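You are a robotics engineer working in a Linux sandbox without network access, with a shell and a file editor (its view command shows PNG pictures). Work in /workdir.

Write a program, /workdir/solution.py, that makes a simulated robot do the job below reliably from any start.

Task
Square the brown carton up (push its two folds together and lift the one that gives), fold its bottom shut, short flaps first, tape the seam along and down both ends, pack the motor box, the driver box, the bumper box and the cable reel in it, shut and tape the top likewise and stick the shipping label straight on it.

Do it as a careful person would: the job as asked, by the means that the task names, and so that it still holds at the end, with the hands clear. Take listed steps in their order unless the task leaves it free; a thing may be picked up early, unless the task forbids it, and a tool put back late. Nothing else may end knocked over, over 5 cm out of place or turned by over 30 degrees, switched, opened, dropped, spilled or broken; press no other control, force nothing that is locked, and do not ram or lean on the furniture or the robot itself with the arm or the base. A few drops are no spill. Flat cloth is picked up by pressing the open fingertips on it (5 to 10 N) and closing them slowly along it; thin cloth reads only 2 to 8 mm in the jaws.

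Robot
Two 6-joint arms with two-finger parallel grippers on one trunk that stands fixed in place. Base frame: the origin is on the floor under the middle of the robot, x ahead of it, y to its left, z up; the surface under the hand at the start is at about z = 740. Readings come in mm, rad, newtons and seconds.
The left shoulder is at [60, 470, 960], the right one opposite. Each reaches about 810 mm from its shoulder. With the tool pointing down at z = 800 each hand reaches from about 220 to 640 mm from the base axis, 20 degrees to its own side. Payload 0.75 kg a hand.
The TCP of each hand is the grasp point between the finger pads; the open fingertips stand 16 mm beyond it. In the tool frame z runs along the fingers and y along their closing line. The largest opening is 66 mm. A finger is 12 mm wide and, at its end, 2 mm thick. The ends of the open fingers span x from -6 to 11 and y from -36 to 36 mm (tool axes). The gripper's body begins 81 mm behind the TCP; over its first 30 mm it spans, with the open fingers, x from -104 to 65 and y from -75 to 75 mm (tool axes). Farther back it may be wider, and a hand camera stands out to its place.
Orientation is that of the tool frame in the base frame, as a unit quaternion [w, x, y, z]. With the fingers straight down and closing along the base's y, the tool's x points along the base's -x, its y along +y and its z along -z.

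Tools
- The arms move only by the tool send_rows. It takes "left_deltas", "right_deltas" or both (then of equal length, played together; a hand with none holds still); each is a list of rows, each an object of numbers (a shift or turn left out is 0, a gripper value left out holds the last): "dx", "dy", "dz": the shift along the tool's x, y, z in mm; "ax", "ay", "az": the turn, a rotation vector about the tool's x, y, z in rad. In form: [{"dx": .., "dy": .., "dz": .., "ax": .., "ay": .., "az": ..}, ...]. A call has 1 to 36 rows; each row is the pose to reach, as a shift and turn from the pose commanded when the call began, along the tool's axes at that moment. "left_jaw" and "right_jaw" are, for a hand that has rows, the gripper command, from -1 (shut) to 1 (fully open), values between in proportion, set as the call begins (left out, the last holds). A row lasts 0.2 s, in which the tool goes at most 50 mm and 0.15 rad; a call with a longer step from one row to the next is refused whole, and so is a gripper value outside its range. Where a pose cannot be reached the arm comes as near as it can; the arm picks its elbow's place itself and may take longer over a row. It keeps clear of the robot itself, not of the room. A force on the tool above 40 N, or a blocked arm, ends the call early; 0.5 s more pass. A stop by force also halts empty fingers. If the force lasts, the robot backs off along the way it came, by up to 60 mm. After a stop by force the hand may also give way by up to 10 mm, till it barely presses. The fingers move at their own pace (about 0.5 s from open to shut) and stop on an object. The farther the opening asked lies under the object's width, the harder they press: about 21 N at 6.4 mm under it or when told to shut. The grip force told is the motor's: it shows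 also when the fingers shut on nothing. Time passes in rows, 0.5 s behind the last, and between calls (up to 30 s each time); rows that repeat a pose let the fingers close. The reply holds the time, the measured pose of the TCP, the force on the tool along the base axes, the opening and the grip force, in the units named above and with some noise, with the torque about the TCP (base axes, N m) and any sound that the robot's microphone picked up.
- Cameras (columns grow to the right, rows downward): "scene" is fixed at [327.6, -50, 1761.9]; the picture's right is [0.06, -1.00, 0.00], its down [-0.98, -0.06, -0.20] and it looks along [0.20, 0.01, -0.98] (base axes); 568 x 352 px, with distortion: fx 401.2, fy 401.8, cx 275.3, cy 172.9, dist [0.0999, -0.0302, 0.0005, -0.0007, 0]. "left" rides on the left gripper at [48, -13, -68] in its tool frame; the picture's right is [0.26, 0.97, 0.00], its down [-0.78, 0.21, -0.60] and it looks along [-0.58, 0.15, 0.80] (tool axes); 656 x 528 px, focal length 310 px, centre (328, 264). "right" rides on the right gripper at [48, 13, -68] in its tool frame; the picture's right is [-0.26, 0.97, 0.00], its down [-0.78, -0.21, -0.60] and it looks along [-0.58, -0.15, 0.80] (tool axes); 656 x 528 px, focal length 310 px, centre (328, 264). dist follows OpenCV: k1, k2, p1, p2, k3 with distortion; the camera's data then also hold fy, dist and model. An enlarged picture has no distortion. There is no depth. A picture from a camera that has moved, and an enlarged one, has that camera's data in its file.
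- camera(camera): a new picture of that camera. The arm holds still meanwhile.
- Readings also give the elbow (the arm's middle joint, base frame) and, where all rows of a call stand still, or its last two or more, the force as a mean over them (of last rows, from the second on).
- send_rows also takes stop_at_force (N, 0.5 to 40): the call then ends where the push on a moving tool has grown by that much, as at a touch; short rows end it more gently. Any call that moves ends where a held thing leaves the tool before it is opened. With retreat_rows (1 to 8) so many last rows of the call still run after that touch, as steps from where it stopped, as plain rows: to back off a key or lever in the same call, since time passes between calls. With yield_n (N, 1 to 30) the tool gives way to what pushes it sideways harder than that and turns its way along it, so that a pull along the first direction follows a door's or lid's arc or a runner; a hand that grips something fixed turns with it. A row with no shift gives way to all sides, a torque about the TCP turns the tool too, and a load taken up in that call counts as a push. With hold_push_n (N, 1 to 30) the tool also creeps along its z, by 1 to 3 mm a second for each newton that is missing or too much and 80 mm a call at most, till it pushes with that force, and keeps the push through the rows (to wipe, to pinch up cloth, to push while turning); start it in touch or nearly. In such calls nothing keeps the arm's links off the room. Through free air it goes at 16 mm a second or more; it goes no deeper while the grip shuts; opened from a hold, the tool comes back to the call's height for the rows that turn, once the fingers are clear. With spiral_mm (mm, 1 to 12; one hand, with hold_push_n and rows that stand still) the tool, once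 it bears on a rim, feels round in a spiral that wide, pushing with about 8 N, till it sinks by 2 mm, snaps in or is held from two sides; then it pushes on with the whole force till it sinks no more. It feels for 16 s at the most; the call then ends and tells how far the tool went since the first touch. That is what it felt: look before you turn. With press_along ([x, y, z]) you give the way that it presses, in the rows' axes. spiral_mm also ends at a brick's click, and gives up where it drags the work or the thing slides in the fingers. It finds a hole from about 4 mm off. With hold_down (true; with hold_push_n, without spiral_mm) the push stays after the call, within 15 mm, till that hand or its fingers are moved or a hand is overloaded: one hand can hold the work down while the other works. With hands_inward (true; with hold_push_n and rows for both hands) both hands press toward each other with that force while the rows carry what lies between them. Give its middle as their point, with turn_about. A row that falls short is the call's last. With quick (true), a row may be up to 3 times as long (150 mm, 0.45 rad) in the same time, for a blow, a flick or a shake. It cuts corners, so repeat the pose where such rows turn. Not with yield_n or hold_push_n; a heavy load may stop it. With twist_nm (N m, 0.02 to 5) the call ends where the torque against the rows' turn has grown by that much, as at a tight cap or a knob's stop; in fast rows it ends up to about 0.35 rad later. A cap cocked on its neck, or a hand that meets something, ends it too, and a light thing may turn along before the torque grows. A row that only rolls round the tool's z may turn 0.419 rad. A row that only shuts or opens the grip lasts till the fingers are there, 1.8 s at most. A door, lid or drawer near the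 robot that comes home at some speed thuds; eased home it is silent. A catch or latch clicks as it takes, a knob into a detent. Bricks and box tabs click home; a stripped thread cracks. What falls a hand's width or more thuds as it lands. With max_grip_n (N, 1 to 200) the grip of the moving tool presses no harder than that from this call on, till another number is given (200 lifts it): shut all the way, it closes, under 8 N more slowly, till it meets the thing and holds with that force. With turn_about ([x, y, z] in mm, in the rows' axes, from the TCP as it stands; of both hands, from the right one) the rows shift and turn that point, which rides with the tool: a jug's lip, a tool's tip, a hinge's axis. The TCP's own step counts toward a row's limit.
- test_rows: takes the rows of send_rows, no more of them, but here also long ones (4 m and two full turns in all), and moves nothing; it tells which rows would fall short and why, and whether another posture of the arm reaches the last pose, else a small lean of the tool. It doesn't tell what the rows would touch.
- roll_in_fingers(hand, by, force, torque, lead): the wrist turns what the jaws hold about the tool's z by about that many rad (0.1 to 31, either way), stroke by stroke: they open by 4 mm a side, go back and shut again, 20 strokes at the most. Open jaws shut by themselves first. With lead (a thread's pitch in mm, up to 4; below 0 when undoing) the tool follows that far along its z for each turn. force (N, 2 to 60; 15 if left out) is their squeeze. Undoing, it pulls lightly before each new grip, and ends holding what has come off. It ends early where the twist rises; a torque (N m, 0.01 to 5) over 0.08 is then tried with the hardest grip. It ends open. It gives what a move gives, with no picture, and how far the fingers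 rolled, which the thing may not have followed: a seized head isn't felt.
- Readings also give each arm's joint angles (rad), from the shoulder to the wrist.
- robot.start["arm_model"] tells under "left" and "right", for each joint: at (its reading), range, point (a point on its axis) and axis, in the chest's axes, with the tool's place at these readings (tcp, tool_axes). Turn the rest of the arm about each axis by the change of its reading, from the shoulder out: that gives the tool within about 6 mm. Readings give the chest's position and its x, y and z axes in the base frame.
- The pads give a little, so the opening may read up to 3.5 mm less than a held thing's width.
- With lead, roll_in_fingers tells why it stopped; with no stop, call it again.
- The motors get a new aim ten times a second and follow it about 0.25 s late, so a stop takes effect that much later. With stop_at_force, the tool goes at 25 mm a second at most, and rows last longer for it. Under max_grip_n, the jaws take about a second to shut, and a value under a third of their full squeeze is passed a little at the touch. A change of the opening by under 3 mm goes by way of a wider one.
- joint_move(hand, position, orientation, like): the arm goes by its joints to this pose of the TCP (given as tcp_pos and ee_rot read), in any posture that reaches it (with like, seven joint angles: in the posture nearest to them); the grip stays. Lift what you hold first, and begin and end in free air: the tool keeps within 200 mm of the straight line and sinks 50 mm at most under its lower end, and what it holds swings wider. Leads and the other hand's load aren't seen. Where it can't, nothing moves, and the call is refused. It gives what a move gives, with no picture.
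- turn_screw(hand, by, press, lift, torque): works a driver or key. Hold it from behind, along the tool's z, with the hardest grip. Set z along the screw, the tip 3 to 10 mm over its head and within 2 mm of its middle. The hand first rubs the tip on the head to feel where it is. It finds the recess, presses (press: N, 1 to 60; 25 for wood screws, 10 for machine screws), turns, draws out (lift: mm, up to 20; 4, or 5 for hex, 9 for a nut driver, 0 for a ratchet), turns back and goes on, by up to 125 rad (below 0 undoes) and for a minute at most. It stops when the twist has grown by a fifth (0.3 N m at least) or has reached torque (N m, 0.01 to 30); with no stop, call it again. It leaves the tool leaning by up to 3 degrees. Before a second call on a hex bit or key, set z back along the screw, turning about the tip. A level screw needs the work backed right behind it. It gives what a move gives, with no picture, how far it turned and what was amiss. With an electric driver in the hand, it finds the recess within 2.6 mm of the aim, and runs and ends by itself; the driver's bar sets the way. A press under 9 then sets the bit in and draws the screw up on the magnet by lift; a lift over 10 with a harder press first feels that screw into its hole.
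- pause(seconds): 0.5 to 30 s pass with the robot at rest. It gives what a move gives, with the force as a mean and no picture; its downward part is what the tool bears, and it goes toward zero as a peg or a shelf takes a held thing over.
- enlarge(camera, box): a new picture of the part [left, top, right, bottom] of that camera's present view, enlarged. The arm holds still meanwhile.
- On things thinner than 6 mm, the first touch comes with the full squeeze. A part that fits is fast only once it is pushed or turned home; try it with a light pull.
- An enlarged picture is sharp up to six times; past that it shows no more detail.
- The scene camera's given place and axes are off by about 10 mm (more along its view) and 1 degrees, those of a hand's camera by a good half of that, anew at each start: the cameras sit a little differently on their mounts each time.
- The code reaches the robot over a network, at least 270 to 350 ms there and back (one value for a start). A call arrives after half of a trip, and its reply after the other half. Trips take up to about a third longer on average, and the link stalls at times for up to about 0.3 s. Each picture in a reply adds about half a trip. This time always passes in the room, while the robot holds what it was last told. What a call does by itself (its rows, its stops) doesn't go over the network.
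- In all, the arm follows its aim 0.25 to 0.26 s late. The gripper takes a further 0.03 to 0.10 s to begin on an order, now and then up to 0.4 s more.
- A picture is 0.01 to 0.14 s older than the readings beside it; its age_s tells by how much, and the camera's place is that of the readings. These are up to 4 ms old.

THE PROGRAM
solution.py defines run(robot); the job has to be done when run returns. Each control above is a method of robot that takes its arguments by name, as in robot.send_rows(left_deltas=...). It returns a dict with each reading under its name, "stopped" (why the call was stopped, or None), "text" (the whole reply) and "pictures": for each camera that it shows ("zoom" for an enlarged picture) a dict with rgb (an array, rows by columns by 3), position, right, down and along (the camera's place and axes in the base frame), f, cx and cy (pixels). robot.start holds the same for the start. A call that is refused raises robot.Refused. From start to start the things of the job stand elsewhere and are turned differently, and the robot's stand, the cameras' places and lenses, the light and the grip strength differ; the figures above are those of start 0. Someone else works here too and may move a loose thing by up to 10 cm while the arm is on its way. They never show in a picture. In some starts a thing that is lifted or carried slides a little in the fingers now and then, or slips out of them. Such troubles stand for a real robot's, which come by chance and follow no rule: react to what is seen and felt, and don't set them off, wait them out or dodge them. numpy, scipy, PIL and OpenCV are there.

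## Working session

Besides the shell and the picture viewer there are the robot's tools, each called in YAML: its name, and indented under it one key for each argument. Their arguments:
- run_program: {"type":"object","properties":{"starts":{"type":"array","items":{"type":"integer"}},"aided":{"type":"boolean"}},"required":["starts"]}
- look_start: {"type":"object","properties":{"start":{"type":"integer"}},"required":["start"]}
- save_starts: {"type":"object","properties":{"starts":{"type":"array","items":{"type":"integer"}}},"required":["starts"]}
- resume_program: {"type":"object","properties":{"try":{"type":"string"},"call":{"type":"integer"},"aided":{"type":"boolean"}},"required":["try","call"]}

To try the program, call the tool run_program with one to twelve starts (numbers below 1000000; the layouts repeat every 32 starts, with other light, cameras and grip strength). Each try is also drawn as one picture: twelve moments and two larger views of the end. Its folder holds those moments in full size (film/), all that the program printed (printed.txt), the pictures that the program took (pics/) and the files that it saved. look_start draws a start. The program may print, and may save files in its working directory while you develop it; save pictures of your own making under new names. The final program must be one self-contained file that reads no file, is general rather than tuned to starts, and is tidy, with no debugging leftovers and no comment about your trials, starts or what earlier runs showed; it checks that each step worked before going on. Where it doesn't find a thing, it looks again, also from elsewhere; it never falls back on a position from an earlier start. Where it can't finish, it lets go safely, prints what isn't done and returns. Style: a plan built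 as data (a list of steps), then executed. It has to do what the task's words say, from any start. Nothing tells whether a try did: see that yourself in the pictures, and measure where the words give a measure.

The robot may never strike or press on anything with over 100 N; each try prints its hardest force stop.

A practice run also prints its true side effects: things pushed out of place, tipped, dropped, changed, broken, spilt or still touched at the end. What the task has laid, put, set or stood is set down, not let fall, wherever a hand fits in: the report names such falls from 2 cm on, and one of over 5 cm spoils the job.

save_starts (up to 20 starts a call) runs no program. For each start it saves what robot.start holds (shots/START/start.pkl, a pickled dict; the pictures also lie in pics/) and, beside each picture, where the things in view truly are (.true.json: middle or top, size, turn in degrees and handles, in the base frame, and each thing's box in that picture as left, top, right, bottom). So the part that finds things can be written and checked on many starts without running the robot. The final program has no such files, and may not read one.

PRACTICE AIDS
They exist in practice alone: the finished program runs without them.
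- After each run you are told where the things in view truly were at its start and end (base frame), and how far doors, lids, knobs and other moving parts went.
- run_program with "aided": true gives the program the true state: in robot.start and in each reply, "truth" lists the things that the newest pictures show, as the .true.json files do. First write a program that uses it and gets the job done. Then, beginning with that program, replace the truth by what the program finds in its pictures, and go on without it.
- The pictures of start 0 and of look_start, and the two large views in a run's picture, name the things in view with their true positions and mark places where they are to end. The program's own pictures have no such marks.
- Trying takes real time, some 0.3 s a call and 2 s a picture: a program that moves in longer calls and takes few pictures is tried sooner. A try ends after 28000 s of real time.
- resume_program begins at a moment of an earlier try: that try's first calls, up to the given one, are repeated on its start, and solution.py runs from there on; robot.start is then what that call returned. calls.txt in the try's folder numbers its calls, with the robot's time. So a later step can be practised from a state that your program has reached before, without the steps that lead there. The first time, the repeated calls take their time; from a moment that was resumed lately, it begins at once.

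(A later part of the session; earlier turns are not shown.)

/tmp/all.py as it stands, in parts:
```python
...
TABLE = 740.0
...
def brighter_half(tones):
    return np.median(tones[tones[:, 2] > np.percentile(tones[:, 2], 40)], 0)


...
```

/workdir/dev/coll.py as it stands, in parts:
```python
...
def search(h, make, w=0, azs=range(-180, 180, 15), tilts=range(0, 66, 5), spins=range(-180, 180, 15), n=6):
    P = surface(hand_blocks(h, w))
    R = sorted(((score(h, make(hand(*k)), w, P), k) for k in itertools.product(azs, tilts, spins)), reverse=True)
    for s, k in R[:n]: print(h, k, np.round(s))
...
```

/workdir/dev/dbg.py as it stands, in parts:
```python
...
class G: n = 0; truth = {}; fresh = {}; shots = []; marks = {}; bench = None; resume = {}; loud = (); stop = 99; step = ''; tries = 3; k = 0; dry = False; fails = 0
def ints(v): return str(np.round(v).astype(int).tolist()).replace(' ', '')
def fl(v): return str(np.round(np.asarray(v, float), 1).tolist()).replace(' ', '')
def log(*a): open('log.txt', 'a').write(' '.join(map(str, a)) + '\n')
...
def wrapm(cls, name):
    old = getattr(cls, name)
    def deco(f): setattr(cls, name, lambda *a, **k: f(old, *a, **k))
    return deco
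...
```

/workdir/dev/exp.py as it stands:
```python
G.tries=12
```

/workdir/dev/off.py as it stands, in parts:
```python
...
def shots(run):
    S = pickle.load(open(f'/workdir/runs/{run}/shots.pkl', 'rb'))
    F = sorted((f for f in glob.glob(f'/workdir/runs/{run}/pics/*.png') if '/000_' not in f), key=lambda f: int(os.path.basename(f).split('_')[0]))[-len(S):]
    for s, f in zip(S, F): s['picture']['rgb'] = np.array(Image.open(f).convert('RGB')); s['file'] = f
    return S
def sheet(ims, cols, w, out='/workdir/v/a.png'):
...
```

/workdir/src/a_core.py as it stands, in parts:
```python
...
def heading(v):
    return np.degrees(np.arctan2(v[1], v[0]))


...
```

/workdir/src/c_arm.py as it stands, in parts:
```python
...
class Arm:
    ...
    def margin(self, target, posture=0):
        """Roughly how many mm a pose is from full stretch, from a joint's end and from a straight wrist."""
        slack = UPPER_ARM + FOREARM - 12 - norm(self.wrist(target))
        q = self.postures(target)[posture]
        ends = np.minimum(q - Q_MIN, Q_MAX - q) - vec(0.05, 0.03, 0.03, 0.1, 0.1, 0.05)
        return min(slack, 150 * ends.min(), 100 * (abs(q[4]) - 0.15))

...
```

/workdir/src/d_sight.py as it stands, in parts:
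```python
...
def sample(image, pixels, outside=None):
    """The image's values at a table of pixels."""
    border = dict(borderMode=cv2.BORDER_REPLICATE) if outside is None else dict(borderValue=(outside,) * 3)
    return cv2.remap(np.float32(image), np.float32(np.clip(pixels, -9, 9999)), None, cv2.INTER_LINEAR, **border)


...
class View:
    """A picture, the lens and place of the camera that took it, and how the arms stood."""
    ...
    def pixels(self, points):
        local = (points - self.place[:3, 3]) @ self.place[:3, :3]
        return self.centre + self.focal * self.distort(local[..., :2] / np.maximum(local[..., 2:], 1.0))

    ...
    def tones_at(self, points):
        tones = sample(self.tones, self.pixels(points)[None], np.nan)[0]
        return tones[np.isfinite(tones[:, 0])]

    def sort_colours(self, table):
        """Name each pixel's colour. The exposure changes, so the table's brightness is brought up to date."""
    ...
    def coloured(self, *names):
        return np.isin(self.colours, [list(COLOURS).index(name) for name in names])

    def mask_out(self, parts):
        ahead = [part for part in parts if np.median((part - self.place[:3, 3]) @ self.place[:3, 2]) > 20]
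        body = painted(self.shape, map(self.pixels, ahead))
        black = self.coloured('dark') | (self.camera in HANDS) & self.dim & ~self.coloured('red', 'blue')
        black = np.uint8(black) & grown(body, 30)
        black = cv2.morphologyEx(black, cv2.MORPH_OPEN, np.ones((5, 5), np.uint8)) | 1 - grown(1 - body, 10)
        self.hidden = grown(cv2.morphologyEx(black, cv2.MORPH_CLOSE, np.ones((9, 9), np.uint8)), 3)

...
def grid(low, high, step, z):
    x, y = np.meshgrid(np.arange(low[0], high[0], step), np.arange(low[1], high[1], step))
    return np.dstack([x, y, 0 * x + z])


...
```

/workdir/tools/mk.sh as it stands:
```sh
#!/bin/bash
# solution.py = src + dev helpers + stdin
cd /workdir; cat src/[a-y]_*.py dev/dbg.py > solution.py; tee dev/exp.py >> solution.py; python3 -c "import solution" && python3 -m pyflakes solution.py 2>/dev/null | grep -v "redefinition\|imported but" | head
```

```bash
cd /workdir && cat tools/spots.py | head -40; cat tools/smoke.py | head -30; cat dev/dbg.py | head -120; ls runs | grep -E "start(20|52|84|116|148|180|212|244|276)$"
```

```text
# spots.py RUN_start... : spots and margins with the calibrated errors
exec(open('/workdir/dev/off.py').read())
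for r in sys.argv[1:]:
    S=pickle.load(open(f'runs/{r}/shots.pkl','rb')); M=pickle.load(open(f'runs/{r}/marks.pkl','rb'))
    s=dict(S[0],state=M[1]); s['picture']['rgb']=np.zeros((352,568,3),np.uint8); b,v=bench_of(s); b.table=(vec(b.table[0][0],b.table[1][1]-1200),b.table[1]); t=time.time(); o=r
    for w in WORK:
        old=b.spots[w]; sp=b.spots[w]=best_spot(b,*WORK[w]); m=margins(b,WORK[w][0](b,sp))
        o+=f' | {w} d{np.int32(sp[:2,3]-old[:2,3])}{heading(sp[:,0])-heading(old[:,0]):.0f} {np.int32(m[:5])} {m[5:].min():.0f}'
    sp=best_halfway(b); m=margins(b,needs_to_drag(b,sp)); o+=f' | drag {np.int32(m[:5])} {m[5:].min():.0f}'
    print(o,f'{time.time()-t:.0f}s',flush=True)
# smoke.py RUN_start : run solution.py's survey (+clear the way until it needs new pictures) on recorded pictures
import os,sys,glob,pickle,numpy as np
from PIL import Image
run=sys.argv[1] if sys.argv[1:] else '068_start41'
S=pickle.load(open(f'/workdir/runs/{run}/shots.pkl','rb'))
F=sorted((f for f in glob.glob(f'/workdir/runs/{run}/pics/*.png') if '/000_' not in f),key=lambda f:int(os.path.basename(f).split('_')[0]))[-len(S):]
n1=pickle.loads(pickle.load(open(f'/workdir/runs/{run}/marks.pkl','rb'))[1])['n']
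for s,f in zip(S,F): s['file']=f
S=[s for s in S if s['n']<=n1]
os.makedirs('/tmp/smoke',exist_ok=True); os.chdir('/tmp/smoke'); os.system('rm -f log.txt')
g={'__name__':'sol'}; exec(compile(open('/workdir/solution.py').read(),'solution.py','exec'),g)
rigs=[]; old=g['Rig'].__init__
def init(r,robot): rigs.append(r); old(r,robot)
g['Rig'].__init__=init
def pic(s): return dict(s['picture'],rgb=np.array(Image.open(s['file']).convert('RGB')))
class Robot:
    class Refused(Exception): pass
    start=dict(S[0]['reading'],pictures=dict(scene=pic(S[0])))
    hands={h:iter([s for s in S if s['camera']==h]) for h in ('left','right')}
    def camera(r,camera):
        s=S[0] if camera=='scene' else next(r.hands[camera]); return dict(s['reading'],pictures={camera:pic(s)},truth=s['truth'])
    def enlarge(r,camera,box):
        v=rigs[0].scene; d=v.told[:3,:3]@np.append((np.add(box[:2],box[2:])/2-v.centre)/v.focal,1)
        s=max((s for s in S if s['camera']=='scene'),key=lambda s:np.dot(s['picture']['along'],d)); return dict(s['reading'],pictures=dict(zoom=pic(s)),truth=s['truth'])
    def send_rows(r,**k):
        return dict(rigs[0].reading,stopped=None,text='',**{h+'_joint angles':np.insert(a.q_goal,2,0) for h,a in rigs[0].arms.items()})
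    joint_move=send_rows
if 'G' in g: g['G'].stop=1
else: del g['PLAN'][1:]
g['run'](Robot())


# ================= development helpers
import os, pickle, time, sys, traceback
np.set_printoptions(precision=1, suppress=True, linewidth=200)
START = int(re.search(r'start(\d+)', os.getcwd()).group(1)) if 'start' in os.getcwd() else 0
class G: n = 0; truth = {}; fresh = {}; shots = []; marks = {}; bench = None; resume = {}; loud = (); stop = 99; step = ''; tries = 3; k = 0; dry = False; fails = 0
def ints(v): return str(np.round(v).astype(int).tolist()).replace(' ', '')
def fl(v): return str(np.round(np.asarray(v, float), 1).tolist()).replace(' ', '')
def log(*a): open('log.txt', 'a').write(' '.join(map(str, a)) + '\n')
def say(*a): print(*a); log(*a)
def slim(r): return {a: b for a, b in r.items() if a not in ('pictures', 'truth', 'text', 'arm_model')}
def see(r):
    if r.get('truth'): G.fresh = {t['name']: t for t in r['truth']}; G.truth.update(G.fresh)
def wrapm(cls, name):
    old = getattr(cls, name)
    def deco(f): setattr(cls, name, lambda *a, **k: f(old, *a, **k))
    return deco
def caller():
    for f in traceback.extract_stack()[::-1]:
        if f.name not in ('caller', '_', '<lambda>', 'move', 'go', 'jaws', 'park', 'call', 'view', 'close_up', 'glances', 'find', 'recognise', 'approach'): return f'{f.name}:{f.lineno}'
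@wrapm(Rig, 'call')
def _(old, s, tool, **k):
    r = old(s, tool, **k); G.n += 1; see(r)
    for c, p in (r.get('pictures') or {}).items():
        G.shots.append(dict(n=G.n, camera=k.get('camera', c), picture={a: b for a, b in p.items() if a != 'rgb'}, reading=slim(s.reading), truth=r.get('truth'), state=state(), by=caller()))
        log(f'   PIC {len(G.shots)} n={G.n}', k.get('camera'), caller())
    if re.search('short|reach|clear', r.get('text', '')): say('   TEXT', G.n, caller(), ' '.join(l for l in r['text'].splitlines() if re.search('short|reach|clear', l))[:200])
    if r.get('stopped'): say('   STOPPED', G.n, caller(), r['stopped'][:160])
    if r.get('heard'): log('   HEARD', G.n, r['heard'])
    return r
@wrapm(Rig, 'move')
def _(old, s, **k):
    try: return old(s, **k)
    finally:
        o = f"  [{G.n} t={s.reading['time']:.0f}] {caller()}"
        for h in HANDS:
            if h in k: m = s.where(h); o += f" |{h[0]} {ints(m[:3,3])} e{fl(m[:3,3]-s.arms[h].goal[:3,3])} F{ints(s.reading[h+'_ft_force'])} w{s.width(h):.0f}"
        log(o)
SIDES = ('left', 'back', 'right', 'front')
def true_carton(T):
    n = 'brown carton '
    th = [T[n + k + ' wall']['now'] if k != 'back' else 180 - T[n + k + ' wall']['now'] for k in SIDES[:3] if n + k + ' wall' in T]
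    if not th: return None, None
    th = th[0]; u = vec(-cos(th), sin(th), 0); m = vec(sin(th), cos(th), 0)
    mid = dict(left=110 * X + 2 * m, right=-110 * X - 2 * m, back=75 * u + 2 * Y, front=-75 * u - 2 * Y)
    A, B, form = [], [], vec(th, *[np.nan] * 8)
    for i, k in enumerate(SIDES):
        for e, s in (('bottom', -1), ('top', 1)):
            t = T.get(f'{n}{k} {e} flap')
            if t: A.append(mid[k] + s * Z * (44 if k in ('left', 'right') else 48)); B.append(t['pivot']); form[3 + 2 * s + i] = t['now']
        t = T.get(f'{n}{k} wall' if k != 'front' else n[:-1])
        if t: A.append(mid[k]); B.append(t['centre'])
    A, B = np.array(A), np.array(B); R = Rotation.align_vectors(B - B.mean(0), A - A.mean(0))[0].as_matrix()
    return pose(B.mean(0) - R @ A.mean(0), R), form
def versus(thing, T=None):
    T = G.fresh if T is None else T
    o = f'{thing.name} {ints(thing.middle)}'
    if thing.shape is carton_shape:
        K, form = true_carton(T); o += f' h{heading(thing.place[:, 0]):.0f} {ints(thing.form)}'
        if K is not None: o += f' ERR {fl(thing.middle - K[:3, 3])} {gap(K, thing.place)[1]:.1f}deg z{fl(K[:3, 2])} true {ints(np.nan_to_num(form, nan=-99))}'
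        return o
    t = T.get('red tape gun' if thing.shape is gun_shape else 'shipping label' if thing.shape is feeder_shape else thing.name)
    if not t: return o
    c = apply(thing.place, (-36.5, -9.5, 0)) if thing.shape is gun_shape else thing.middle
    return o + f" ERR {fl(c - t['centre'])} yaw {wrap(heading(thing.place[:, 0]) - (t.get('yaw') or 0), 90):.0f} tilt {t.get('tilt')}"
@wrapm(Bench, 'recognise')
def _(old, s, thing, view, *a, **k):
    r = old(s, thing, view, *a, **k); log(f'   SEEN {view.camera} {r:.2f}', versus(thing)); return r
@wrapm(Bench, 'check_hold')
def _(old, s, hand):
    a = s.arms[hand]; g = a.grip; r = old(s, hand); log('   HOLD', fl(a.grip[:3, 3] - g[:3, 3]), f'{gap(a.grip, g)[1]:.1f}deg', versus(a.thing)); return r
def every(b): return {t.name: t for t in (b.carton, b.leaflet, b.feeder, b.gun, b.label, *b.goods.values())}
def state():
    b = G.bench
    if b is None: return None
    return pickle.dumps(dict(n=G.n, truth=G.truth, things={n: (t.place, t.form) for n, t in every(b).items()}, fallen=[n for n, t in every(b).items() if t.astray], on=[t.name for t in b.things],
        bench={k: v for k, v in b.__dict__.items() if k not in ('rig', 'arms', 'carton', 'leaflet', 'feeder', 'gun', 'label', 'goods', 'things', 'last_view')},
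        errors=b.rig.errors, tones=b.rig.table_tones, reading=slim(b.rig.reading), scene=G.scene,
        arms={h: dict({k: a.__dict__[k] for k in ('goal', 'q_goal', 'sent', 'rub', 'push', 'contact', 'adrift', 'grip', 'weight')}, thing=a.thing and a.thing.name) for h, a in b.arms.items()}))
def restore(b, d):
    T = every(b); G.n, G.truth = d['n'], d['truth']
    for n, (p, f) in d['things'].items(): T[n].place, T[n].form = p, f
    for n in d.get('fallen', ()): T[n].astray = True
    b.things = [T[n] for n in d['on']]; b.__dict__.update(d['bench']); b.rig.reading = d['reading']; b.rig.set_errors(d['errors']); b.rig.table_tones = d['tones']
    for h, a in d['arms'].items(): b.arms[h].__dict__.update(a, thing=T.get(a['thing']))
class Stop(Exception): pass
def peek(b, tag='', thing=None):
    thing = thing or b.carton; b.close_up(thing); say('   PEEK', tag, versus(thing), [n for n in G.fresh if 'tape' in n and 'gun' not in n] or '')
_run, FULL = run, list(PLAN)
def run(robot):
    first, d = 0, None
    if START in G.resume:
        G.marks = pickle.load(open(f'/workdir/runs/{G.resume[START]}_start{START}/marks.pkl', 'rb'))
        first = min(G.marks, key=lambda k: abs(pickle.loads(G.marks[k])['reading']['time'] - robot.start['time'])); d = pickle.loads(G.marks[first]); G.first = first
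        G.marks = {k: v for k, v in G.marks.items() if k <= first}
        robot.start.setdefault('pictures', {})['scene'] = dict(d['scene'], rgb=np.zeros((352, 568, 3), np.uint8))
        for k, v in d['reading'].items(): robot.start.setdefault(k, v)
    G.scene = {k: v for k, v in robot.start['pictures']['scene'].items() if k != 'rgb'}; see(robot.start)
    def staged(k, name, step):
        def f(bench, *a):
            if G.bench is None:
                G.bench = bench
                if d: restore(bench, d)
            G.marks.setdefault(k, state()); G.step, G.k = name, k
            if k >= G.stop or G.fails >= G.tries: raise Stop()
            say(f"== {k} {name} call {G.n} t={bench.rig.reading['time']:.0f}")
            try: step(bench, *a)
            except Exception as e: G.fails += 1; log('FAILED', e); raise
        return f
    PLAN[:] = [(name, staged(k, name, step), *a) for k, (name, step, *a) in enumerate(FULL)][first:]
    try: _run(robot)
    except Stop: say('stopped at', G.k, 'call', G.n)
    except Exception: say('\n'.join(l[:170] for l in traceback.format_exc().splitlines() if l.strip()[:1] not in '^~')[-900:])
    if not G.dry: pickle.dump(G.shots, open('shots.pkl', 'wb')); pickle.dump(G.marks, open('marks.pkl', 'wb'))
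    print(' ' * 3000)
def true_roller(b):
    b.rig.close_up(np.array([b.carton.middle, b.rig.where('right')[:3, 3]]), 250); T = dict(G.fresh)
    if 'red tape gun' not in T: b.rig.view('right'); T.update(G.fresh)
    K = true_carton(T)[0]; g = T['red tape gun']
073_start20
074_start20
083_start20
```

```bash
cd /workdir && tools/mk.sh <<'E'
G.stop=3; G.tries=2
@wrapm(Rig, 'call')
def _(old, s, tool, **k):
    if tool=='send_rows' and G.k==2:
        t=s.robot.test_rows(**{a:b for a,b in k.items() if a.endswith('deltas')})
        if re.search('short|reach', t['text']): log('TEST', t['text'][:900])
    r=old(s, tool, **k)
    if 'out of reach' in r.get('text',''): log(r['text'][:1500]); log('margins', [round(a.margin(a.goal)) for a in s.arms.values()], [fl(a.q_goal*57.3) for a in s.arms.values()], ints(G.bench.spots['square'][:3,3]), heading(G.bench.spots['square'][:,0]))
    return r
E
```

```text
(no output)
```

run_program:
  starts: [1044]
  aided: true

```text
start 1044: the program ran to its end; ended at 169 s after 88 calls; force stops 0; side effects: none; picture: runs/091_start1044/film.png
truly, at the start (base frame, mm): brown carton middle [484.0, -126.0, 742.0], turned -96.0 degrees; motor box middle [304.0, -25.0, 759.0], turned -155.0 degrees; brown carton inside top [442.0, -122.0, 818.0], turned -96.0 degrees; driver box middle [316.0, 115.0, 751.0], turned -16.0 degrees; bumper box middle [424.0, 240.0, 756.0], turned 80.0 degrees; cable reel middle [428.0, 93.0, 757.0], turned -180.0 degrees; shipping label middle [578.0, 196.0, 815.0], turned -124.0 degrees; brown carton back bottom flap middle [381.0, -266.0, 751.0], turned to 0.0 degrees (shut 90.0, open 0.0); brown carton front bottom flap middle [398.0, -117.0, 742.0], turned to 0.0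 degrees (shut 90.0, open 0.0); brown carton back wall middle [467.0, -275.0, 751.0], turned to 178.0 degrees (shut 90.0, open 0.0); brown carton left bottom flap middle [406.0, -82.0, 748.0], turned to 0.0 degrees (shut 90.0, open 0.0); brown carton left wall middle [488.0, -91.0, 748.0], turned to 2.0 degrees (shut 90.0, open 0.0); label feeder middle [599.0, 181.0, 777.0], turned -124.0 degrees; brown carton back top flap middle [553.0, -285.0, 751.0], turned to 0.0 degrees (shut 90.0, open 0.0); brown carton front top flap middle [570.0, -136.0, 742.0], turned to 0.0 degrees (shut 90.0, open 0.0); brown carton left top flap middle [570.0, -100.0, 748.0], turned to 0.0 degrees (shut 90.0, open 0.0)
truly, at the end (base frame, mm): brown carton middle [360.0, -275.0, 742.0], turned -85.0 degrees; motor box middle [304.0, -25.0, 759.0], turned -155.0 degrees; brown carton inside top [318.0, -278.0, 818.0], turned -85.0 degrees; driver box middle [316.0, 115.0, 751.0], turned -16.0 degrees; bumper box middle [424.0, 240.0, 756.0], turned 80.0 degrees; cable reel middle [428.0, 93.0, 757.0], turned -180.0 degrees; shipping label middle [578.0, 196.0, 815.0], turned -124.0 degrees; red tape gun middle [413.0, -601.0, 769.0], turned 6.0 degrees; brown carton back bottom flap middle [287.0, -432.0, 751.0], turned to 0.0 degrees (shut 90.0, open 0.0); brown carton back wall middle [373.0, -424.0, 751.0], turned to 178.0 degrees (shut 90.0, open 0.0); brown carton back top flap middle [459.0, -416.0, 751.0], turned to 0.0 degrees (shut 90.0, open 0.0)
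truly, parts that move: brown carton back bottom flap turns from 90 (shut) to 0 (open) degrees: 0 at the start, 0 to 0 on the way, 0 at the end; brown carton front bottom flap turns from 90 (shut) to 0 (open) degrees: 0 at the start, 0 to 0 on the way, 0 at the end; brown carton back wall turns from 90 (shut) to 0 (open) degrees: 178 at the start, 178 to 178 on the way, 178 at the end; brown carton left bottom flap turns from 90 (shut) to 0 (open) degrees: 0 at the start, 0 to 0.4 on the way, 0.3 at the end; brown carton left wall turns from 90 (shut) to 0 (open) degrees: 2 at the start, 2 to 2 on the way, 2 at the end; brown carton back top flap turns from 90 (shut) to 0 (open) degrees: 0 at the start, 0 to 0 on the way, 0 at the end; brown carton front top flap turns from 90 (shut) to 0 (open) degrees: 0 at the start, 0 to 0 on the way, 0 at the end; brown carton left top flap turns from 90 (shut) to 0 (open) degrees: 0 at the start, 0 to 0 on the way, 0 at the end
```

```bash
cd /workdir && grep -v "PIC" runs/091_start1044/log.txt | sed -n '/== 1/,$p' | cut -c1-420 | head -90
```

```text
== 1 clear the way call 38 t=75
== 2 draw the flat carton into reach call 38 t=75
   SEEN scene 0.94 brown carton [472,-201,747] h84 [2,0,0,0,0,0,0,0,0]
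TEST every row is in reach
  [40 t=100] drag_flat:1520 |l [424,-47,796] e[0.8,-3.9,1.3] F[-3,5,2] w0 |r [458,-315,798] e[-1.4,0.2,-0.4] F[1,1,2] w0
   SEEN scene 0.59 brown carton [472,-202,747] h84 [2,0,0,0,0,0,0,0,0] ERR [-3.5,-1.0,0.4] 0.1deg z[1.0,-0.1,-0.0] true [2,0,0,-99,0,-99,0,0,-99]
TEST every row is in reach
  [42 t=103] drag_flat:1521 |l [426,-49,774] e[2.1,-5.7,5.6] F[-1,2,2] w0 |r [459,-315,772] e[-0.6,0.6,-0.1] F[1,0,2] w0
TEST every row is in reach
  [43 t=104] drag_flat:1522 |l [424,-47,768] e[0.6,-3.8,3.5] F[1,0,5] w0 |r [458,-315,768] e[-1.9,0.1,-0.2] F[-4,-2,8] w0
TEST left hand would fall short: row 21, 22, 23, 24, 25, 26, 27, 28, 29, 30, 31, 32, 33, 34, 35, 36 (row 21: joint 2 at its end (1 is at the shoulder); short by 11.0 mm and 0.017 rad; no clear posture reaches the last pose from here)
   TEXT 44 drag_flat:1523 left hand out of reach, approached as far as the arm can: row 21 (row 21: joint 2 at its end (1 is at the shoulder); short by 11.0 mm and 0.017 rad)
time: 109.9
left_tcp_pos: [307.5, -205.5, 763.8]
left_ee_rot: [0.312, 0.583, 0.73, -0.172]
left_ft_force: [-2.8, 10.3, 6.1]
left_ft_torque: [-0.07, -0.04, -0.03]
left_width: 0.0
left_gripper_force: 22.6
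left_joint angles: [1.229, 1.218, 0.0, 0.674, -0.068, 0.522, -0.075]
left_elbow: [161.0, 185.0, 1007.9]
left hand out of reach, approached as far as the arm can: row 21 (row 21: joint 2 at its end (1 is at the shoulder); short by 11.0 mm and 0.017 rad)
right_tcp_pos: [393.3, -472.6, 769.1]
right_ee_rot: [0.01, 0.005, 1.0, 0.003]
right_ft_force: [5.1, 3.5, 0.6]
right_ft_torque: [0.12, 0.05, 0.02]
right_width: 0.0
right_gripper_force: 24.7
right_joint angles: [-0.01, 0.367, 0.0, 2.189, 0.009, 0.565, -0.007]
right_elbow: [223.0, -472.1, 1219.0]
left joints allow a turn about the tool's z of: [1.222, -3.142]
right joints allow a turn about the tool's z of: [2.967, -2.967]
chest position: [0.0, 0.2, 960.0]
chest axes: [[1.0, 0.0, 0.0], [0.0, 1.0, -0.0001], [0.0, 0.0001, 1.0]]
margins [-97, 37] ['[79.4,74.6,27.8,-3.4,35.6,-4.6]', '[-22.2,18.2,131.4,0.5,29.8,-1.0]'] [120,-704,740] -50.00000000000001
  [44 t=110] drag_flat:1523 |l [313,-201,764] e[0.0,0.0,0.0] F[-3,10,6] w0 |r [391,-472,769] e[0.0,0.0,0.0] F[5,4,1] w0
FAILED a move was stopped: out of reach, approached as far as the arm can: row 21
TEST every row is in reach
  [45 t=112] withdraw:1992 |l [313,-201,762] e[-0.1,0.4,-1.3] F[-2,10,6] w25
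TEST every row is in reach
  [46 t=114] withdraw:1992 |r [390,-478,769] e[-0.2,-5.7,0.5] F[2,0,-1] w25
TEST every row is in reach
  [47 t=116] withdraw:1993 |l [301,-183,770] e[-7.3,6.1,-33.3] F[4,-12,-4] w25 |r [388,-478,811] e[-2.6,-5.8,-3.0] F[0,0,-3] w25
TEST every row is in reach
  [49 t=125] withdraw:1999 |l [251,578,1080] e[0.3,-2.5,-0.3] F[3,1,2] w25
TEST every row is in reach
  [51 t=129] withdraw:1999 |r [249,-582,1083] e[-1.6,-2.3,2.8] F[1,0,-3] w25
== 2 draw the flat carton into reach call 51 t=129
   SEEN scene 0.90 brown carton [378,-329,747] h96 [2,0,0,0,0,0,0,0,0] ERR [-3.6,-0.7,0.1] 0.2deg z[1.0,0.1,-0.0] true [2,-99,0,-99,-99,-99,0,0,-99]
TEST every row is in reach
  [53 t=140] drag_flat:1520 |l [297,-184,796] e[-3.1,-2.6,3.3] F[-4,9,1] w0 |r [388,-444,796] e[-0.6,0.0,-1.6] F[0,-1,1] w0
   SEEN scene 0.59 brown carton [378,-329,747] h95 [2,0,0,0,0,0,0,0,0] ERR [-3.6,-0.4,0.4] 0.2deg z[1.0,0.1,-0.0] true [2,0,0,-99,0,-99,0,0,-99]
TEST every row is in reach
  [55 t=142] drag_flat:1521 |l [297,-184,770] e[-3.9,-3.2,2.7] F[-4,7,2] w0 |r [389,-444,771] e[0.4,0.2,-1.4] F[1,0,2] w0
TEST every row is in reach
  [56 t=144] drag_flat:1522 |l [296,-184,765] e[-4.6,-2.3,1.7] F[-3,7,6] w0 |r [388,-444,768] e[-0.7,0.1,-0.4] F[0,-1,9] w0
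TEST left hand would fall short: row 5, 6, 7, 8, 9, 10, 11, 12, 13, 14, 15, 16, 17, 18, 19, 20, 21, 22, 23, 24, 25, 26, 27, 28, 29, 30, 31, 32, 33, 34, 35, 36 (row 5: joint 2 at its end (1 is at the shoulder); short by 10.0 mm and 0.0 rad; no clear posture reaches the last pose from here)
   TEXT 57 drag_flat:1523 left hand out of reach, approached as far as the arm can: row 5 (row 5: joint 2 at its end (1 is at the shoulder); short by 10.0 mm and 0.0 rad)
time: 145.9
left_tcp_pos: [279.4, -215.3, 763.2]
left_ee_rot: [0.308, 0.597, 0.719, -0.178]
left_ft_force: [-2.1, 9.9, 5.1]
left_ft_torque: [-0.04, -0.04, 0.06]
left_width: 0.0
left_gripper_force: 25.9
left_joint angles: [1.271, 1.222, 0.0, 0.668, -0.072, 0.527, -0.066]
left_elbow: [149.1, 181.0, 1007.0]
left hand out of reach, approached as far as the arm can: row 5 (row 5: joint 2 at its end (1 is at the shoulder); short by 10.0 mm and 0.0 rad)
right_tcp_pos: [374.9, -477.5, 769.1]
right_ee_rot: [0.009, 0.013, 1.0, 0.001]
right_ft_force: [4.8, 3.1, 0.5]
right_ft_torque: [0.03, 0.06, 0.08]
right_width: 0.0
right_gripper_force: 25.1
right_joint angles: [-0.026, 0.332, 0.0, 2.26, 0.003, 0.532, -0.002]
right_elbow: [214.1, -474.1, 1224.1]
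left joints allow a turn about the tool's z of: [0.175, 0.0]
right joints allow a turn about the tool's z of: [2.967, -2.967]
chest position: [0.0, 0.2, 960.0]
chest axes: [[1.0, 0.0, 0.0], [0.0, 1.0, -0.0001], [0.0, 0.0001, 1.0]]
margins [-221, 39] ['[86.8,74.1,27.8,-3.2,36.2,-4.8]', '[-51.2,19.5,128.8,0.5,31.1,-1.4]'] [120,-704,740] -50.00000000000001
  [57 t=146] drag_flat:1523 |l [285,-211,762] e[0.0,0.0,0.0] F[-2,10,5] w0 |r [372,-477,769] e[0.0,0.0,0.0] F[5,3,0] w0
FAILED a move was stopped: out of reach, approached as far as the arm can: row 5
TEST every row is in reach
  [58 t=148] withdraw:1992 |l [284,-211,763] e[-1.1,-0.3,0.4] F[-3,10,6] w25
TEST every row is in reach
  [59 t=150] withdraw:1992 |r [371,-480,769] e[-1.0,-2.5,0.3] F[0,0,0] w25
TEST left hand would fall short: row 1, 2, 3, 4 (row 1: the arm would meet the robot's body; short by 7.0 mm and 0.017 rad; another posture of the arm reaches the last pose)
   TEXT 60 withdraw:1993 left hand out of reach, approached as far as the arm can: row 1 (row 1: the arm would meet the robot's body; short by 6.0 mm and 0.017 rad)
time: 151.5
```

```bash
cd /workdir && cat src/f_bench.py | sed -n 1,112p; cat dev/off.py; cat > /tmp/t.py <<'E'
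exec(open('/workdir/dev/off.py').read())
for r in ('091_start1044','083_start20'):
    S=pickle.load(open(f'runs/{r}/shots.pkl','rb')); M=pickle.load(open(f'runs/{r}/marks.pkl','rb'))
    d=pickle.loads(M[1]); print(r,d['bench']['table'],{k:np.int32(v[:2,3]) for k,v in d['bench']['spots'].items()},{k:np.int32(v[0][:3,3]) for k,v in d['things'].items()})
E
python3 /tmp/t.py
```

```text
# ---------------------------------------------------------------- the bench

TABLE_TOP = block((0, 1200), (-1200, 1200), (0, TABLE))


def brighter_half(tones):
    return np.median(tones[tones[:, 2] > np.percentile(tones[:, 2], 40)], 0)


class Bench:
    """The table and the things on it as last seen, and the robot that looks and moves among them."""

    def __init__(self, rig):
        self.rig, self.arms = rig, rig.arms
        self.carton = Thing('brown carton', 'brown orange', carton_shape, [(lying(2), vec(2, *[0] * 8))], range(-90, 90, 5))
        self.leaflet = Thing('leaflet', 'white brown orange', leaflet_shape, [resting(0, form=[120])], range(-24, 25, 3))
        self.feeder = Thing('label feeder', 'white dark', feeder_shape, [resting(75.5)], range(-60, 61, 6))
        self.gun = Thing('tape gun', 'red orange', gun_shape, GUN_RESTS, range(-60, 61, 6))
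        self.label = Thing('shipping label', 'white dark', label_shape, [resting(0)])
        self.goods = {good.name: good for good in (Thing('bumper box', 'blue', box_shape, box_rests(66, 46, 32)),
                                                   Thing('driver box', 'pink', box_shape, box_rests(72, 48, 22)),
                                                   Thing('motor box', 'white', box_shape, box_rests(52, 48, 38)),
                                                   Thing('cable reel', 'white green', reel_shape, REEL_RESTS, [0]))}
        self.things = []  # those that stand on the table
        self.last_view = None  # the picture that a thing was last sought in
        self.table = None  # its lowest and its highest x and y
        self.spots = {}  # where the carton is to be for each kind of work
        self.homes = {}  # where each thing was taken from
        self.passes = Counter()  # how often the tape gun has gone over either end of the carton

    def solids(self, *left_out):
        left_out += tuple(arm.thing for arm in self.arms.values())
        return [solid for thing in self.things if thing not in left_out for solid in thing.solids()]

    def under_label(self):
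        return block((-61, 0), (-42, 42), (-55, 0), self.feeder.place)

    def footing(self, points):
        """How far these points are inside the table's edges."""
        return min(np.min(points[..., :2] - self.table[0]), np.min(self.table[1] - points[..., :2]))

    def ease(self, hand, targets, width, solids, posture=0):
        """The least room, in mm, that an arm has at these poses."""
        arm = self.arms[hand]
        margin = min(arm.margin(target, posture) for target in targets)
        if margin < 0:
            return margin
        return min(margin, arm.offing(targets, width), clearance(arm.swept(targets, width), [*solids, self.under_label()]))

    def route(self, hand, target, solids, onward):
        """A way to the target that rises as far as it must to clear the solids."""
        def upright(a, b):  # a straight line does, unless it would whirl the wrist round
            return arm.sweep(a, b) if a[4] * b[4] < 0 or abs(a[3] - b[3]) > 0.6 else []

        arm, ways = self.arms[hand], []
        first, last = arm.q_goal, arm.postures(target)[arm.posture_through([target, *onward])] if onward else arm.solve(target)
        for level in range(900, 1300, 35):
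            up, over = (np.clip(arm.solve(arm.aloft(end, level), q), Q_MIN + 0.03, Q_MAX - 0.03)
                        for end, q in ((arm.goal, first), (target, last)))
            poses = arm.sweep(up, over)
            room = clearance(arm.swept(poses, OPEN), solids)
            ways.append((min(room, 25) + level / 200 * (1 if room < 0 else -1), up, poses, over))
            if room > 25:
                break
        _, up, poses, over = max(ways, key=lambda way: way[0])
        return upright(first, up) + poses + upright(over, last) + [target]

    def go(self, onward=None, **options):
        """Take left= and right= through free air to their poses, in postures that suit the poses that they go on to."""
        hands = [hand for hand in HANDS if hand in options]
        expect(all(self.arms[hand].margin(options[hand]) > -40 for hand in hands), 'the work is out of reach')
        solids = [PLATFORM, TABLE_TOP, *self.solids()]
        solids += [solid for hand, arm in self.arms.items() if hand not in hands for solid in arm.solids(arm.q_goal)]
        options.update({hand: self.route(hand, options[hand], solids, onward and onward[hand]) for hand in hands})
        self.rig.anchor(hand for hand in hands if self.arms[hand].adrift)
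        self.rig.move(speed=200, turn=35, harmless=SHORT, **options)
        self.rig.anchor(hand for hand in hands
                        if self.arms[hand].adrift or np.abs(self.rig.q(hand) - self.arms[hand].q_goal).max() > 0.06)

    def park(self, *hands):
        self.go(**{hand: self.arms[hand].rest for hand in hands or HANDS})

    def find_table(self, view):
        """Its near left corner gives its place: there it is bare, with the floor behind it. Returns bare points in its middle."""
        self.rig.table_tones['scene'] = brighter_half(view.tones_at(grid((330, -560), (720, 300), 8, TABLE).reshape(-1, 3)))
        points = grid((150, -950), (1000, 950), 5, TABLE)
        bare = np.uint8(sample(self.rig.develop(view).coloured('table'), view.pixels(points), 0) > 0.5)
        bare = points[cv2.erode(bare, np.ones((11, 11), np.uint8)) > 0]
        front = bare[:, 0].min() - 25
        left = bare[bare[:, 0] <= front + 85, 1].max() + 25
        self.table = vec(front, left - 1200), vec(front + 650, left)
        return bare[(bare[:, 0] < 600) & (np.abs(bare[:, 1] + 130) < 380)]

    def close_up(self, thing, rim=70):
        return self.rig.close_up(np.vstack([corners(solid) for solid in thing.solids()]), rim)

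    def recognise(self, thing, view, radius, yaws, states):
        """Give the thing the likeliest of these states (place, form; the expected one first), fitted to the picture.

        Tells how sure that is.
        """
        self.last_view, others, fits = view, self.solids(thing), []
        bend = 3 * (np.ptp([form for _, form in states], axis=0) > 0)
        for (rank, (place, form)), sought in itertools.product(enumerate(states), (False, True)):
            thing.place, thing.form = place, form
            higher = [solid for solid in others if corners(solid)[:, 2].max() > thing.middle[2]]
            if sought:
                spot(view, thing, radius, yaws, higher, self.table)
            support = refine(thing, [view], form_spread=bend, rounds=COARSE if sought else NEAR_BY, others=others)
            doubt = (0.04 * (rank > 0) + 0.06 * (not near(thing.place, place, 20, 10))
                     + 0.35 * (spot(view, thing, 0, [0], higher, self.table) < 0.2))
# offline helpers: exec(open('dev/off.py').read())
import os; os.environ['OMP_NUM_THREADS'] = os.environ['OPENBLAS_NUM_THREADS'] = '1'
import glob, pickle, json, time, sys
from PIL import Image
for _f in sorted(glob.glob('/workdir/src/[a-y]_*.py')): exec(compile(open(_f).read(), _f, 'exec'))
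np.set_printoptions(precision=1, suppress=True, linewidth=200)
def things(s):
    T = {}
    for c in ('scene', 'left', 'right'):
        for t in json.load(open(f'/workdir/shots/{s}/pics/000_{c}.true.json'))['things']: T[t['name']] = t
    return T
def start(s): return pickle.load(open(f'/workdir/shots/{s}/start.pkl', 'rb'))
class Stub:
    def __init__(s, st): s.start = st
def shots(run):
    S = pickle.load(open(f'/workdir/runs/{run}/shots.pkl', 'rb'))
    F = sorted((f for f in glob.glob(f'/workdir/runs/{run}/pics/*.png') if '/000_' not in f), key=lambda f: int(os.path.basename(f).split('_')[0]))[-len(S):]
    for s, f in zip(S, F): s['picture']['rgb'] = np.array(Image.open(f).convert('RGB')); s['file'] = f
    return S
def sheet(ims, cols, w, out='/workdir/v/a.png'):
    ims = [np.dstack([np.uint8(np.clip(i, 0, 1) * 255)] * 3) if i.ndim == 2 else i for i in ims]
    ims = [cv2.resize(i, (w, i.shape[0] * w // i.shape[1]), interpolation=cv2.INTER_AREA) for i in ims]
    rows = [ims[i:i + cols] for i in range(0, len(ims), cols)]
    W = np.zeros((sum(max(len(i) for i in r) for r in rows), w * cols, 3), np.uint8); y = 0
    for r in rows:
        for k, i in enumerate(r): W[y:y + len(i), k * w:k * w + w] = i
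        y += max(len(i) for i in r)
    Image.fromarray(W).save(out)
def true_flat(T):
    t = T['brown carton inside']; return flat_pose(*t['top'][:2], TABLE, t['yaw'] + 90) @ pose((42, 0, 0))
os.system('rm -f /workdir/v/a.png')
def mkview(rig, s):
    r = s['reading']; v = View(s['camera'], s['picture'], {h: np.delete(r[h + '_joint angles'], 2) for h in HANDS}, {h: r[h + '_width'] for h in HANDS}); v.rgb = s['picture']['rgb']; v.truth = {t['name']: t for t in s.get('truth') or []}
    return rig.develop(v)
PAL = np.uint8([(200, 200, 150), (150, 150, 120), (130, 80, 30), (255, 255, 255), (255, 120, 200), (0, 80, 255), (255, 0, 0), (255, 140, 0), (0, 200, 0), (0, 0, 0)])
def labels(v): return np.uint8(PAL[v.colours] * (1 - .5 * v.hidden[..., None]) + v.hidden[..., None] * (0, 60, 60))
def draw(v, ts, k=2, crop=None):
    im = cv2.resize(v.rgb, None, fx=k, fy=k, interpolation=cv2.INTER_CUBIC); P = []
    for t in ts:
        e = Edges(v, t, 2, False, [s for o in ts if o is not t for s in o.solids()]); P += list(e.pixels)
        for p, ok in zip(e.pixels, np.any((e.weights > .2) & (abs(e.offsets) < 1.3), 1)): cv2.circle(im, tuple(np.int32(np.round((p + .5) * k - .5))), k // 2 + 1, (0, 255, 0) if ok else (255, 0, 255), -1)
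    if crop and P:
        c = (np.min(P, 0) + np.max(P, 0)) / 2 * k; r = int(np.ptp(P, axis=0).max() * k * .6); im = cv2.getRectSubPix(im, (2 * r, 2 * r), tuple(np.round(c) + .5))
    return im
def bench_of(s):
    d = pickle.loads(s['state']); st = dict(d['reading']); st['pictures'] = dict(scene=dict(d['scene'], rgb=np.zeros((352, 568, 3), np.uint8)))
    b = Bench(Rig(Stub(st))); T = {t.name: t for t in (b.carton, b.leaflet, b.feeder, b.gun, b.label, *b.goods.values())}
    for n, (p, f) in d['things'].items(): T[n].place, T[n].form = p, f
    b.things = [T[n] for n in d['on']]; b.__dict__.update(d['bench']); b.rig.set_errors(d['errors']); b.rig.table_tones = d['tones']
    for h, a in d['arms'].items(): b.arms[h].__dict__.update(a, thing=T.get(a['thing']))
    for h, a in b.arms.items():
        if a.thing: a.thing.place = b.rig.where(h) @ inv(a.grip)
    return b, mkview(b.rig, s)
import re
_d = open('/workdir/dev/dbg.py').read(); exec(_d[_d.index('SIDES = '):_d.index('def versus')])
def full_carton(v, b):
    """true place and form of the carton in a shot, in the program's own frame (fitted)"""
    try: K, f = true_carton(v.truth)
    except Exception: return None, None
    if K is None or sum(n.startswith('brown carton') for n in v.truth) < 5: return None, None
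    return K, np.where(np.isnan(f), b.carton.form, f)
091_start1044 (array([  125., -2110.]), array([ 775., -910.])) {'square': array([ 120, -704], dtype=int32), 'shut': array([  42, -650], dtype=int32), 'pack': array([ 156, -524], dtype=int32)} {'brown carton': array([ 472, -201,  746], dtype=int32), 'leaflet': array([ 646, -171,  740], dtype=int32), 'label feeder': array([574, 194, 815], dtype=int32), 'tape gun': array([ 474, -441,  769], dtype=int32), 'shipping label': array([500,   0, 740], dtype=int32), 'bumper box': array([421, 239, 756], dtype=int32), 'driver box': array([313, 113, 751], dtype=int32), 'motor box': array([301, -25, 759], dtype=int32), 'cable reel': array([424,  92, 757], dtype=int32)}
083_start20 (array([ 230., -755.]), array([880., 445.])) {'square': array([480, -98], dtype=int32), 'shut': array([ 450, -110], dtype=int32), 'pack': array([420,  28], dtype=int32)} {'brown carton': array([ 471, -201,  746], dtype=int32), 'leaflet': array([ 644, -161,  740], dtype=int32), 'label feeder': array([573, 194, 815], dtype=int32), 'tape gun': array([ 473, -441,  769], dtype=int32), 'shipping label': array([500,   0, 740], dtype=int32), 'bumper box': array([420, 238, 756], dtype=int32), 'driver box': array([312, 113, 751], dtype=int32), 'motor box': array([300, -26, 759], dtype=int32), 'cable reel': array([423,  91, 757], dtype=int32)}
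```

View /workdir/runs/090_start1044/pics/005_scene.png

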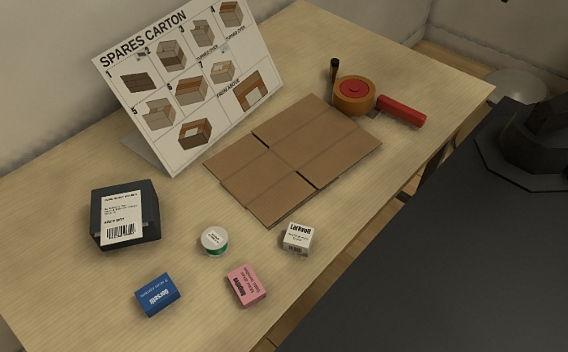

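```bash
cd /workdir && cat runs/090_start1044/pics/005_scene.json | head -c 700; echo; sed -n 1,62p src/d_sight.py; grep -n "def grid" -A6 src/*.py
```

```text
{"position": [21.7, 337.0, 1558.7], "right": [-0.7292, -0.6844, 0.0], "down": [-0.5324, 0.5672, -0.6283], "along": [0.43, -0.4582, -0.7779], "f": 428.0, "cx": 275.3, "cy": 172.9, "fy": 428.6, "dist": [0.0999, -0.0302, 0.0005, -0.0007, 0], "model": "radial", "age_s": 0.084}
# ---------------------------------------------------------------- pictures

# Logarithms of red over green, blue over green and brightness, less those of the table.
COLOURS = dict(table=(0, 0, -0.1), shade=(0.035, -0.05, -0.7), brown=(0.12, -0.11, -0.55), white=(-0.08, 0.19, 0.1),
               pink=(0.24, 0.28, -0.3), blue=(-0.55, 0.7, -0.7), red=(0.9, 0.08, -1.1), orange=(0.36, -0.55, -0.6),
               green=(-0.7, 0, -0.7), dark=(-0.1, 0.22, -1.5))


def sample(image, pixels, outside=None):
    """The image's values at a table of pixels."""
    border = dict(borderMode=cv2.BORDER_REPLICATE) if outside is None else dict(borderValue=(outside,) * 3)
    return cv2.remap(np.float32(image), np.float32(np.clip(pixels, -9, 9999)), None, cv2.INTER_LINEAR, **border)


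def painted(shape, point_sets):
    """A mask of the convex hulls of these sets of pixels."""
    mask = np.zeros(shape, np.uint8)
    for points in point_sets:
        cv2.fillConvexPoly(mask, cv2.convexHull(np.int32(np.clip(points, -3e4, 3e4) * 8)), 1, shift=3)
    return mask


def grown(mask, pixels):
    return cv2.dilate(np.uint8(mask), np.ones((2 * pixels + 1,) * 2, np.uint8))


class View:
    """A picture, the lens and place of the camera that took it, and how the arms stood."""

    def __init__(self, camera, picture, q, widths):
        self.camera, self.q, self.widths = camera, q, widths
        self.place = self.told = pose(picture['position'], frame(vec(*picture['along']), x=vec(*picture['right'])))
        self.focal = vec(picture['f'], picture.get('fy') or picture['f'])
        self.centre = vec(picture['cx'], picture['cy']) - 0.5
        self.dist = None if picture.get('dist') is None else vec(*picture['dist'])
        red, green, blue = cv2.split(np.log(cv2.GaussianBlur(np.float32(picture['rgb']), (0, 0), 0.8) + 4))
        self.tones, self.shape = np.dstack([red - green, blue - green, green]), green.shape
        self.shades = np.sqrt(cv2.GaussianBlur(np.float32(picture['rgb']), (0, 0), 0.7) / 128)
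        self.colours = self.dim = self.hidden = None

    def distort(self, plain):
        if self.dist is None:
            return plain
        k1, k2, p1, p2, k3 = self.dist
        x, y = plain[..., 0], plain[..., 1]
        r = np.minimum(x * x + y * y, 2)
        gain = 1 + r * (k1 + r * (k2 + r * k3))
        return np.stack([x * gain + 2 * p1 * x * y + p2 * (r + 2 * x * x),
                         y * gain + 2 * p2 * x * y + p1 * (r + 2 * y * y)], -1)

    def pixels(self, points):
        local = (points - self.place[:3, 3]) @ self.place[:3, :3]
        return self.centre + self.focal * self.distort(local[..., :2] / np.maximum(local[..., 2:], 1.0))

    def shows(self, pixels):
        return np.all((pixels > 3) & (pixels < vec(*self.shape[::-1]) - 4), 1)

    def tones_at(self, points):
        tones = sample(self.tones, self.pixels(points)[None], np.nan)[0]
        return tones[np.isfinite(tones[:, 0])]

    def sort_colours(self, table):
src/d_sight.py:89:def grid(low, high, step, z):
src/d_sight.py-90-    x, y = np.meshgrid(np.arange(low[0], high[0], step), np.arange(low[1], high[1], step))
src/d_sight.py-91-    return np.dstack([x, y, 0 * x + z])
src/d_sight.py-92-
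src/d_sight.py-93-
src/d_sight.py-94-def spot(view, thing, radius, yaws, others=(), table=(-np.inf, np.inf)):
src/d_sight.py-95-    """Put the thing where, within a radius and turned by one of the yaws, its outline best covers its colours.
```

```bash
cd /workdir && cat > /tmp/t.py <<'E'
exec(open('/workdir/dev/off.py').read())
import collections
best={}
for d in sorted(glob.glob('runs/0[4-9]*_start*')):
    F=sorted(f for f in glob.glob(d+'/pics/00[1-9]_scene.png'))
    if F and os.path.exists(d+'/calls.txt') and len(glob.glob(d+'/pics/0[012]?_left.png'))>=5: best[int(d.split('start')[1])]=F[0]
print(len(best))
out=collections.defaultdict(list); ims=[]
for s,f in sorted(best.items()):
    p=json.load(open(f[:-3]+'json')); p['rgb']=np.array(Image.open(f).convert('RGB'))
    v=View('scene',p,None,None); v.sort_colours(brighter_half(v.tones_at(grid((330, -560), (720, 300), 8, TABLE).reshape(-1, 3)))); v.mask_out([])
    points = grid((150, -950), (1000, 950), 5, TABLE)
    b0 = np.uint8(sample(v.coloured('table'), v.pixels(points), 0) > 0.5)
    def corner(m):
        bare = points[cv2.erode(m, np.ones((11, 11), np.uint8)) > 0]
        front = bare[:, 0].min() - 25
        return int(front),int(bare[bare[:, 0] <= front + 85, 1].max() + 25)
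    lab=cv2.connectedComponents(cv2.morphologyEx(b0,cv2.MORPH_OPEN,np.ones((3,3),np.uint8)))[1]
    b1=np.uint8(lab==np.bincount(lab[lab>0]).argmax())
    b2=b0*(points[...,1]>-500)
    a,b,c=corner(b0),corner(b1),corner(b2)
    out[s%32].append(f'{a}' if a==b==c else f'[{s}:{a}{b}{c}]')
    if s>=1024: ims.append(np.uint8(np.dstack([b0,b1,cv2.erode(b0, np.ones((11, 11), np.uint8))])*255))
for k in sorted(out): print(k,' '.join(out[k]).replace(', ',','))
sheet(ims,6,170)
E
python3 /tmp/t.py
```

```text
99
0 (345,395) (325,450) [128:(315,405)(315,405)(320,405)] (370,420)
1 (220,500) (210,490) [97:(235,465)(235,465)(240,465)] (215,500)
2 (240,370) (240,325) (225,390) (215,325)
3 (225,455) (225,465) (220,430) (235,435)
4 (340,390) (315,390) (350,420)
5 [37:(175,395)(175,395)(205,395)] [69:(180,395)(180,395)(205,395)] [101:(175,420)(175,420)(190,420)] [1029:(185,385)(185,385)(205,390)]
6 [6:(180,290)(180,290)(215,290)] [38:(165,320)(165,320)(205,320)] [70:(185,290)(185,290)(215,290)] [102:(210,310)(210,310)(225,310)] [230:(160,305)(160,305)(190,305)]
7 (220,450) (230,440) (220,445) (230,455)
8 (300,445) (290,450) (285,455) (275,470) (265,375)
9 (275,340) (270,350)
10 (265,390) (285,400) (280,385)
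11 (245,445) (230,470) [107:(200,470)(200,470)(205,470)] (240,450)
12 (275,410) (270,405)
13 (325,455) (340,470) (345,430) (340,480)
14 [46:(295,320)(295,320)(300,320)] [238:(280,350)(280,350)(285,350)]
15 (210,465) (220,440)
16 (265,390) (280,390) (275,385)
17 (220,495) (235,490) (245,475) (230,495)
18 (245,455) [50:(225,450)(225,450)(230,450)] [82:(255,430)(255,430)(260,430)] (235,425) (230,415)
19 [51:(285,495)(285,495)(290,495)] (275,505)
20 [20:(205,485)(205,485)(210,485)] [1044:(170,195)(170,195)(225,245)]
21 (275,395) (275,420) [117:(280,365)(280,365)(285,365)] (270,390)
22 (260,460) [150:(255,435)(255,435)(265,440)] (275,560)
23 (265,380) (290,395)
24 (265,375) [1048:(290,360)(290,360)(295,360)]
25 (230,455) (230,445)
26 (280,435) (285,445)
27 (235,450) (230,510)
28 (275,385) (305,385)
29 (260,475) (260,475) (265,505)
30 (220,340) (220,380) (220,360)
31 [31:(225,330)(225,330)(230,330)] (215,325)
```

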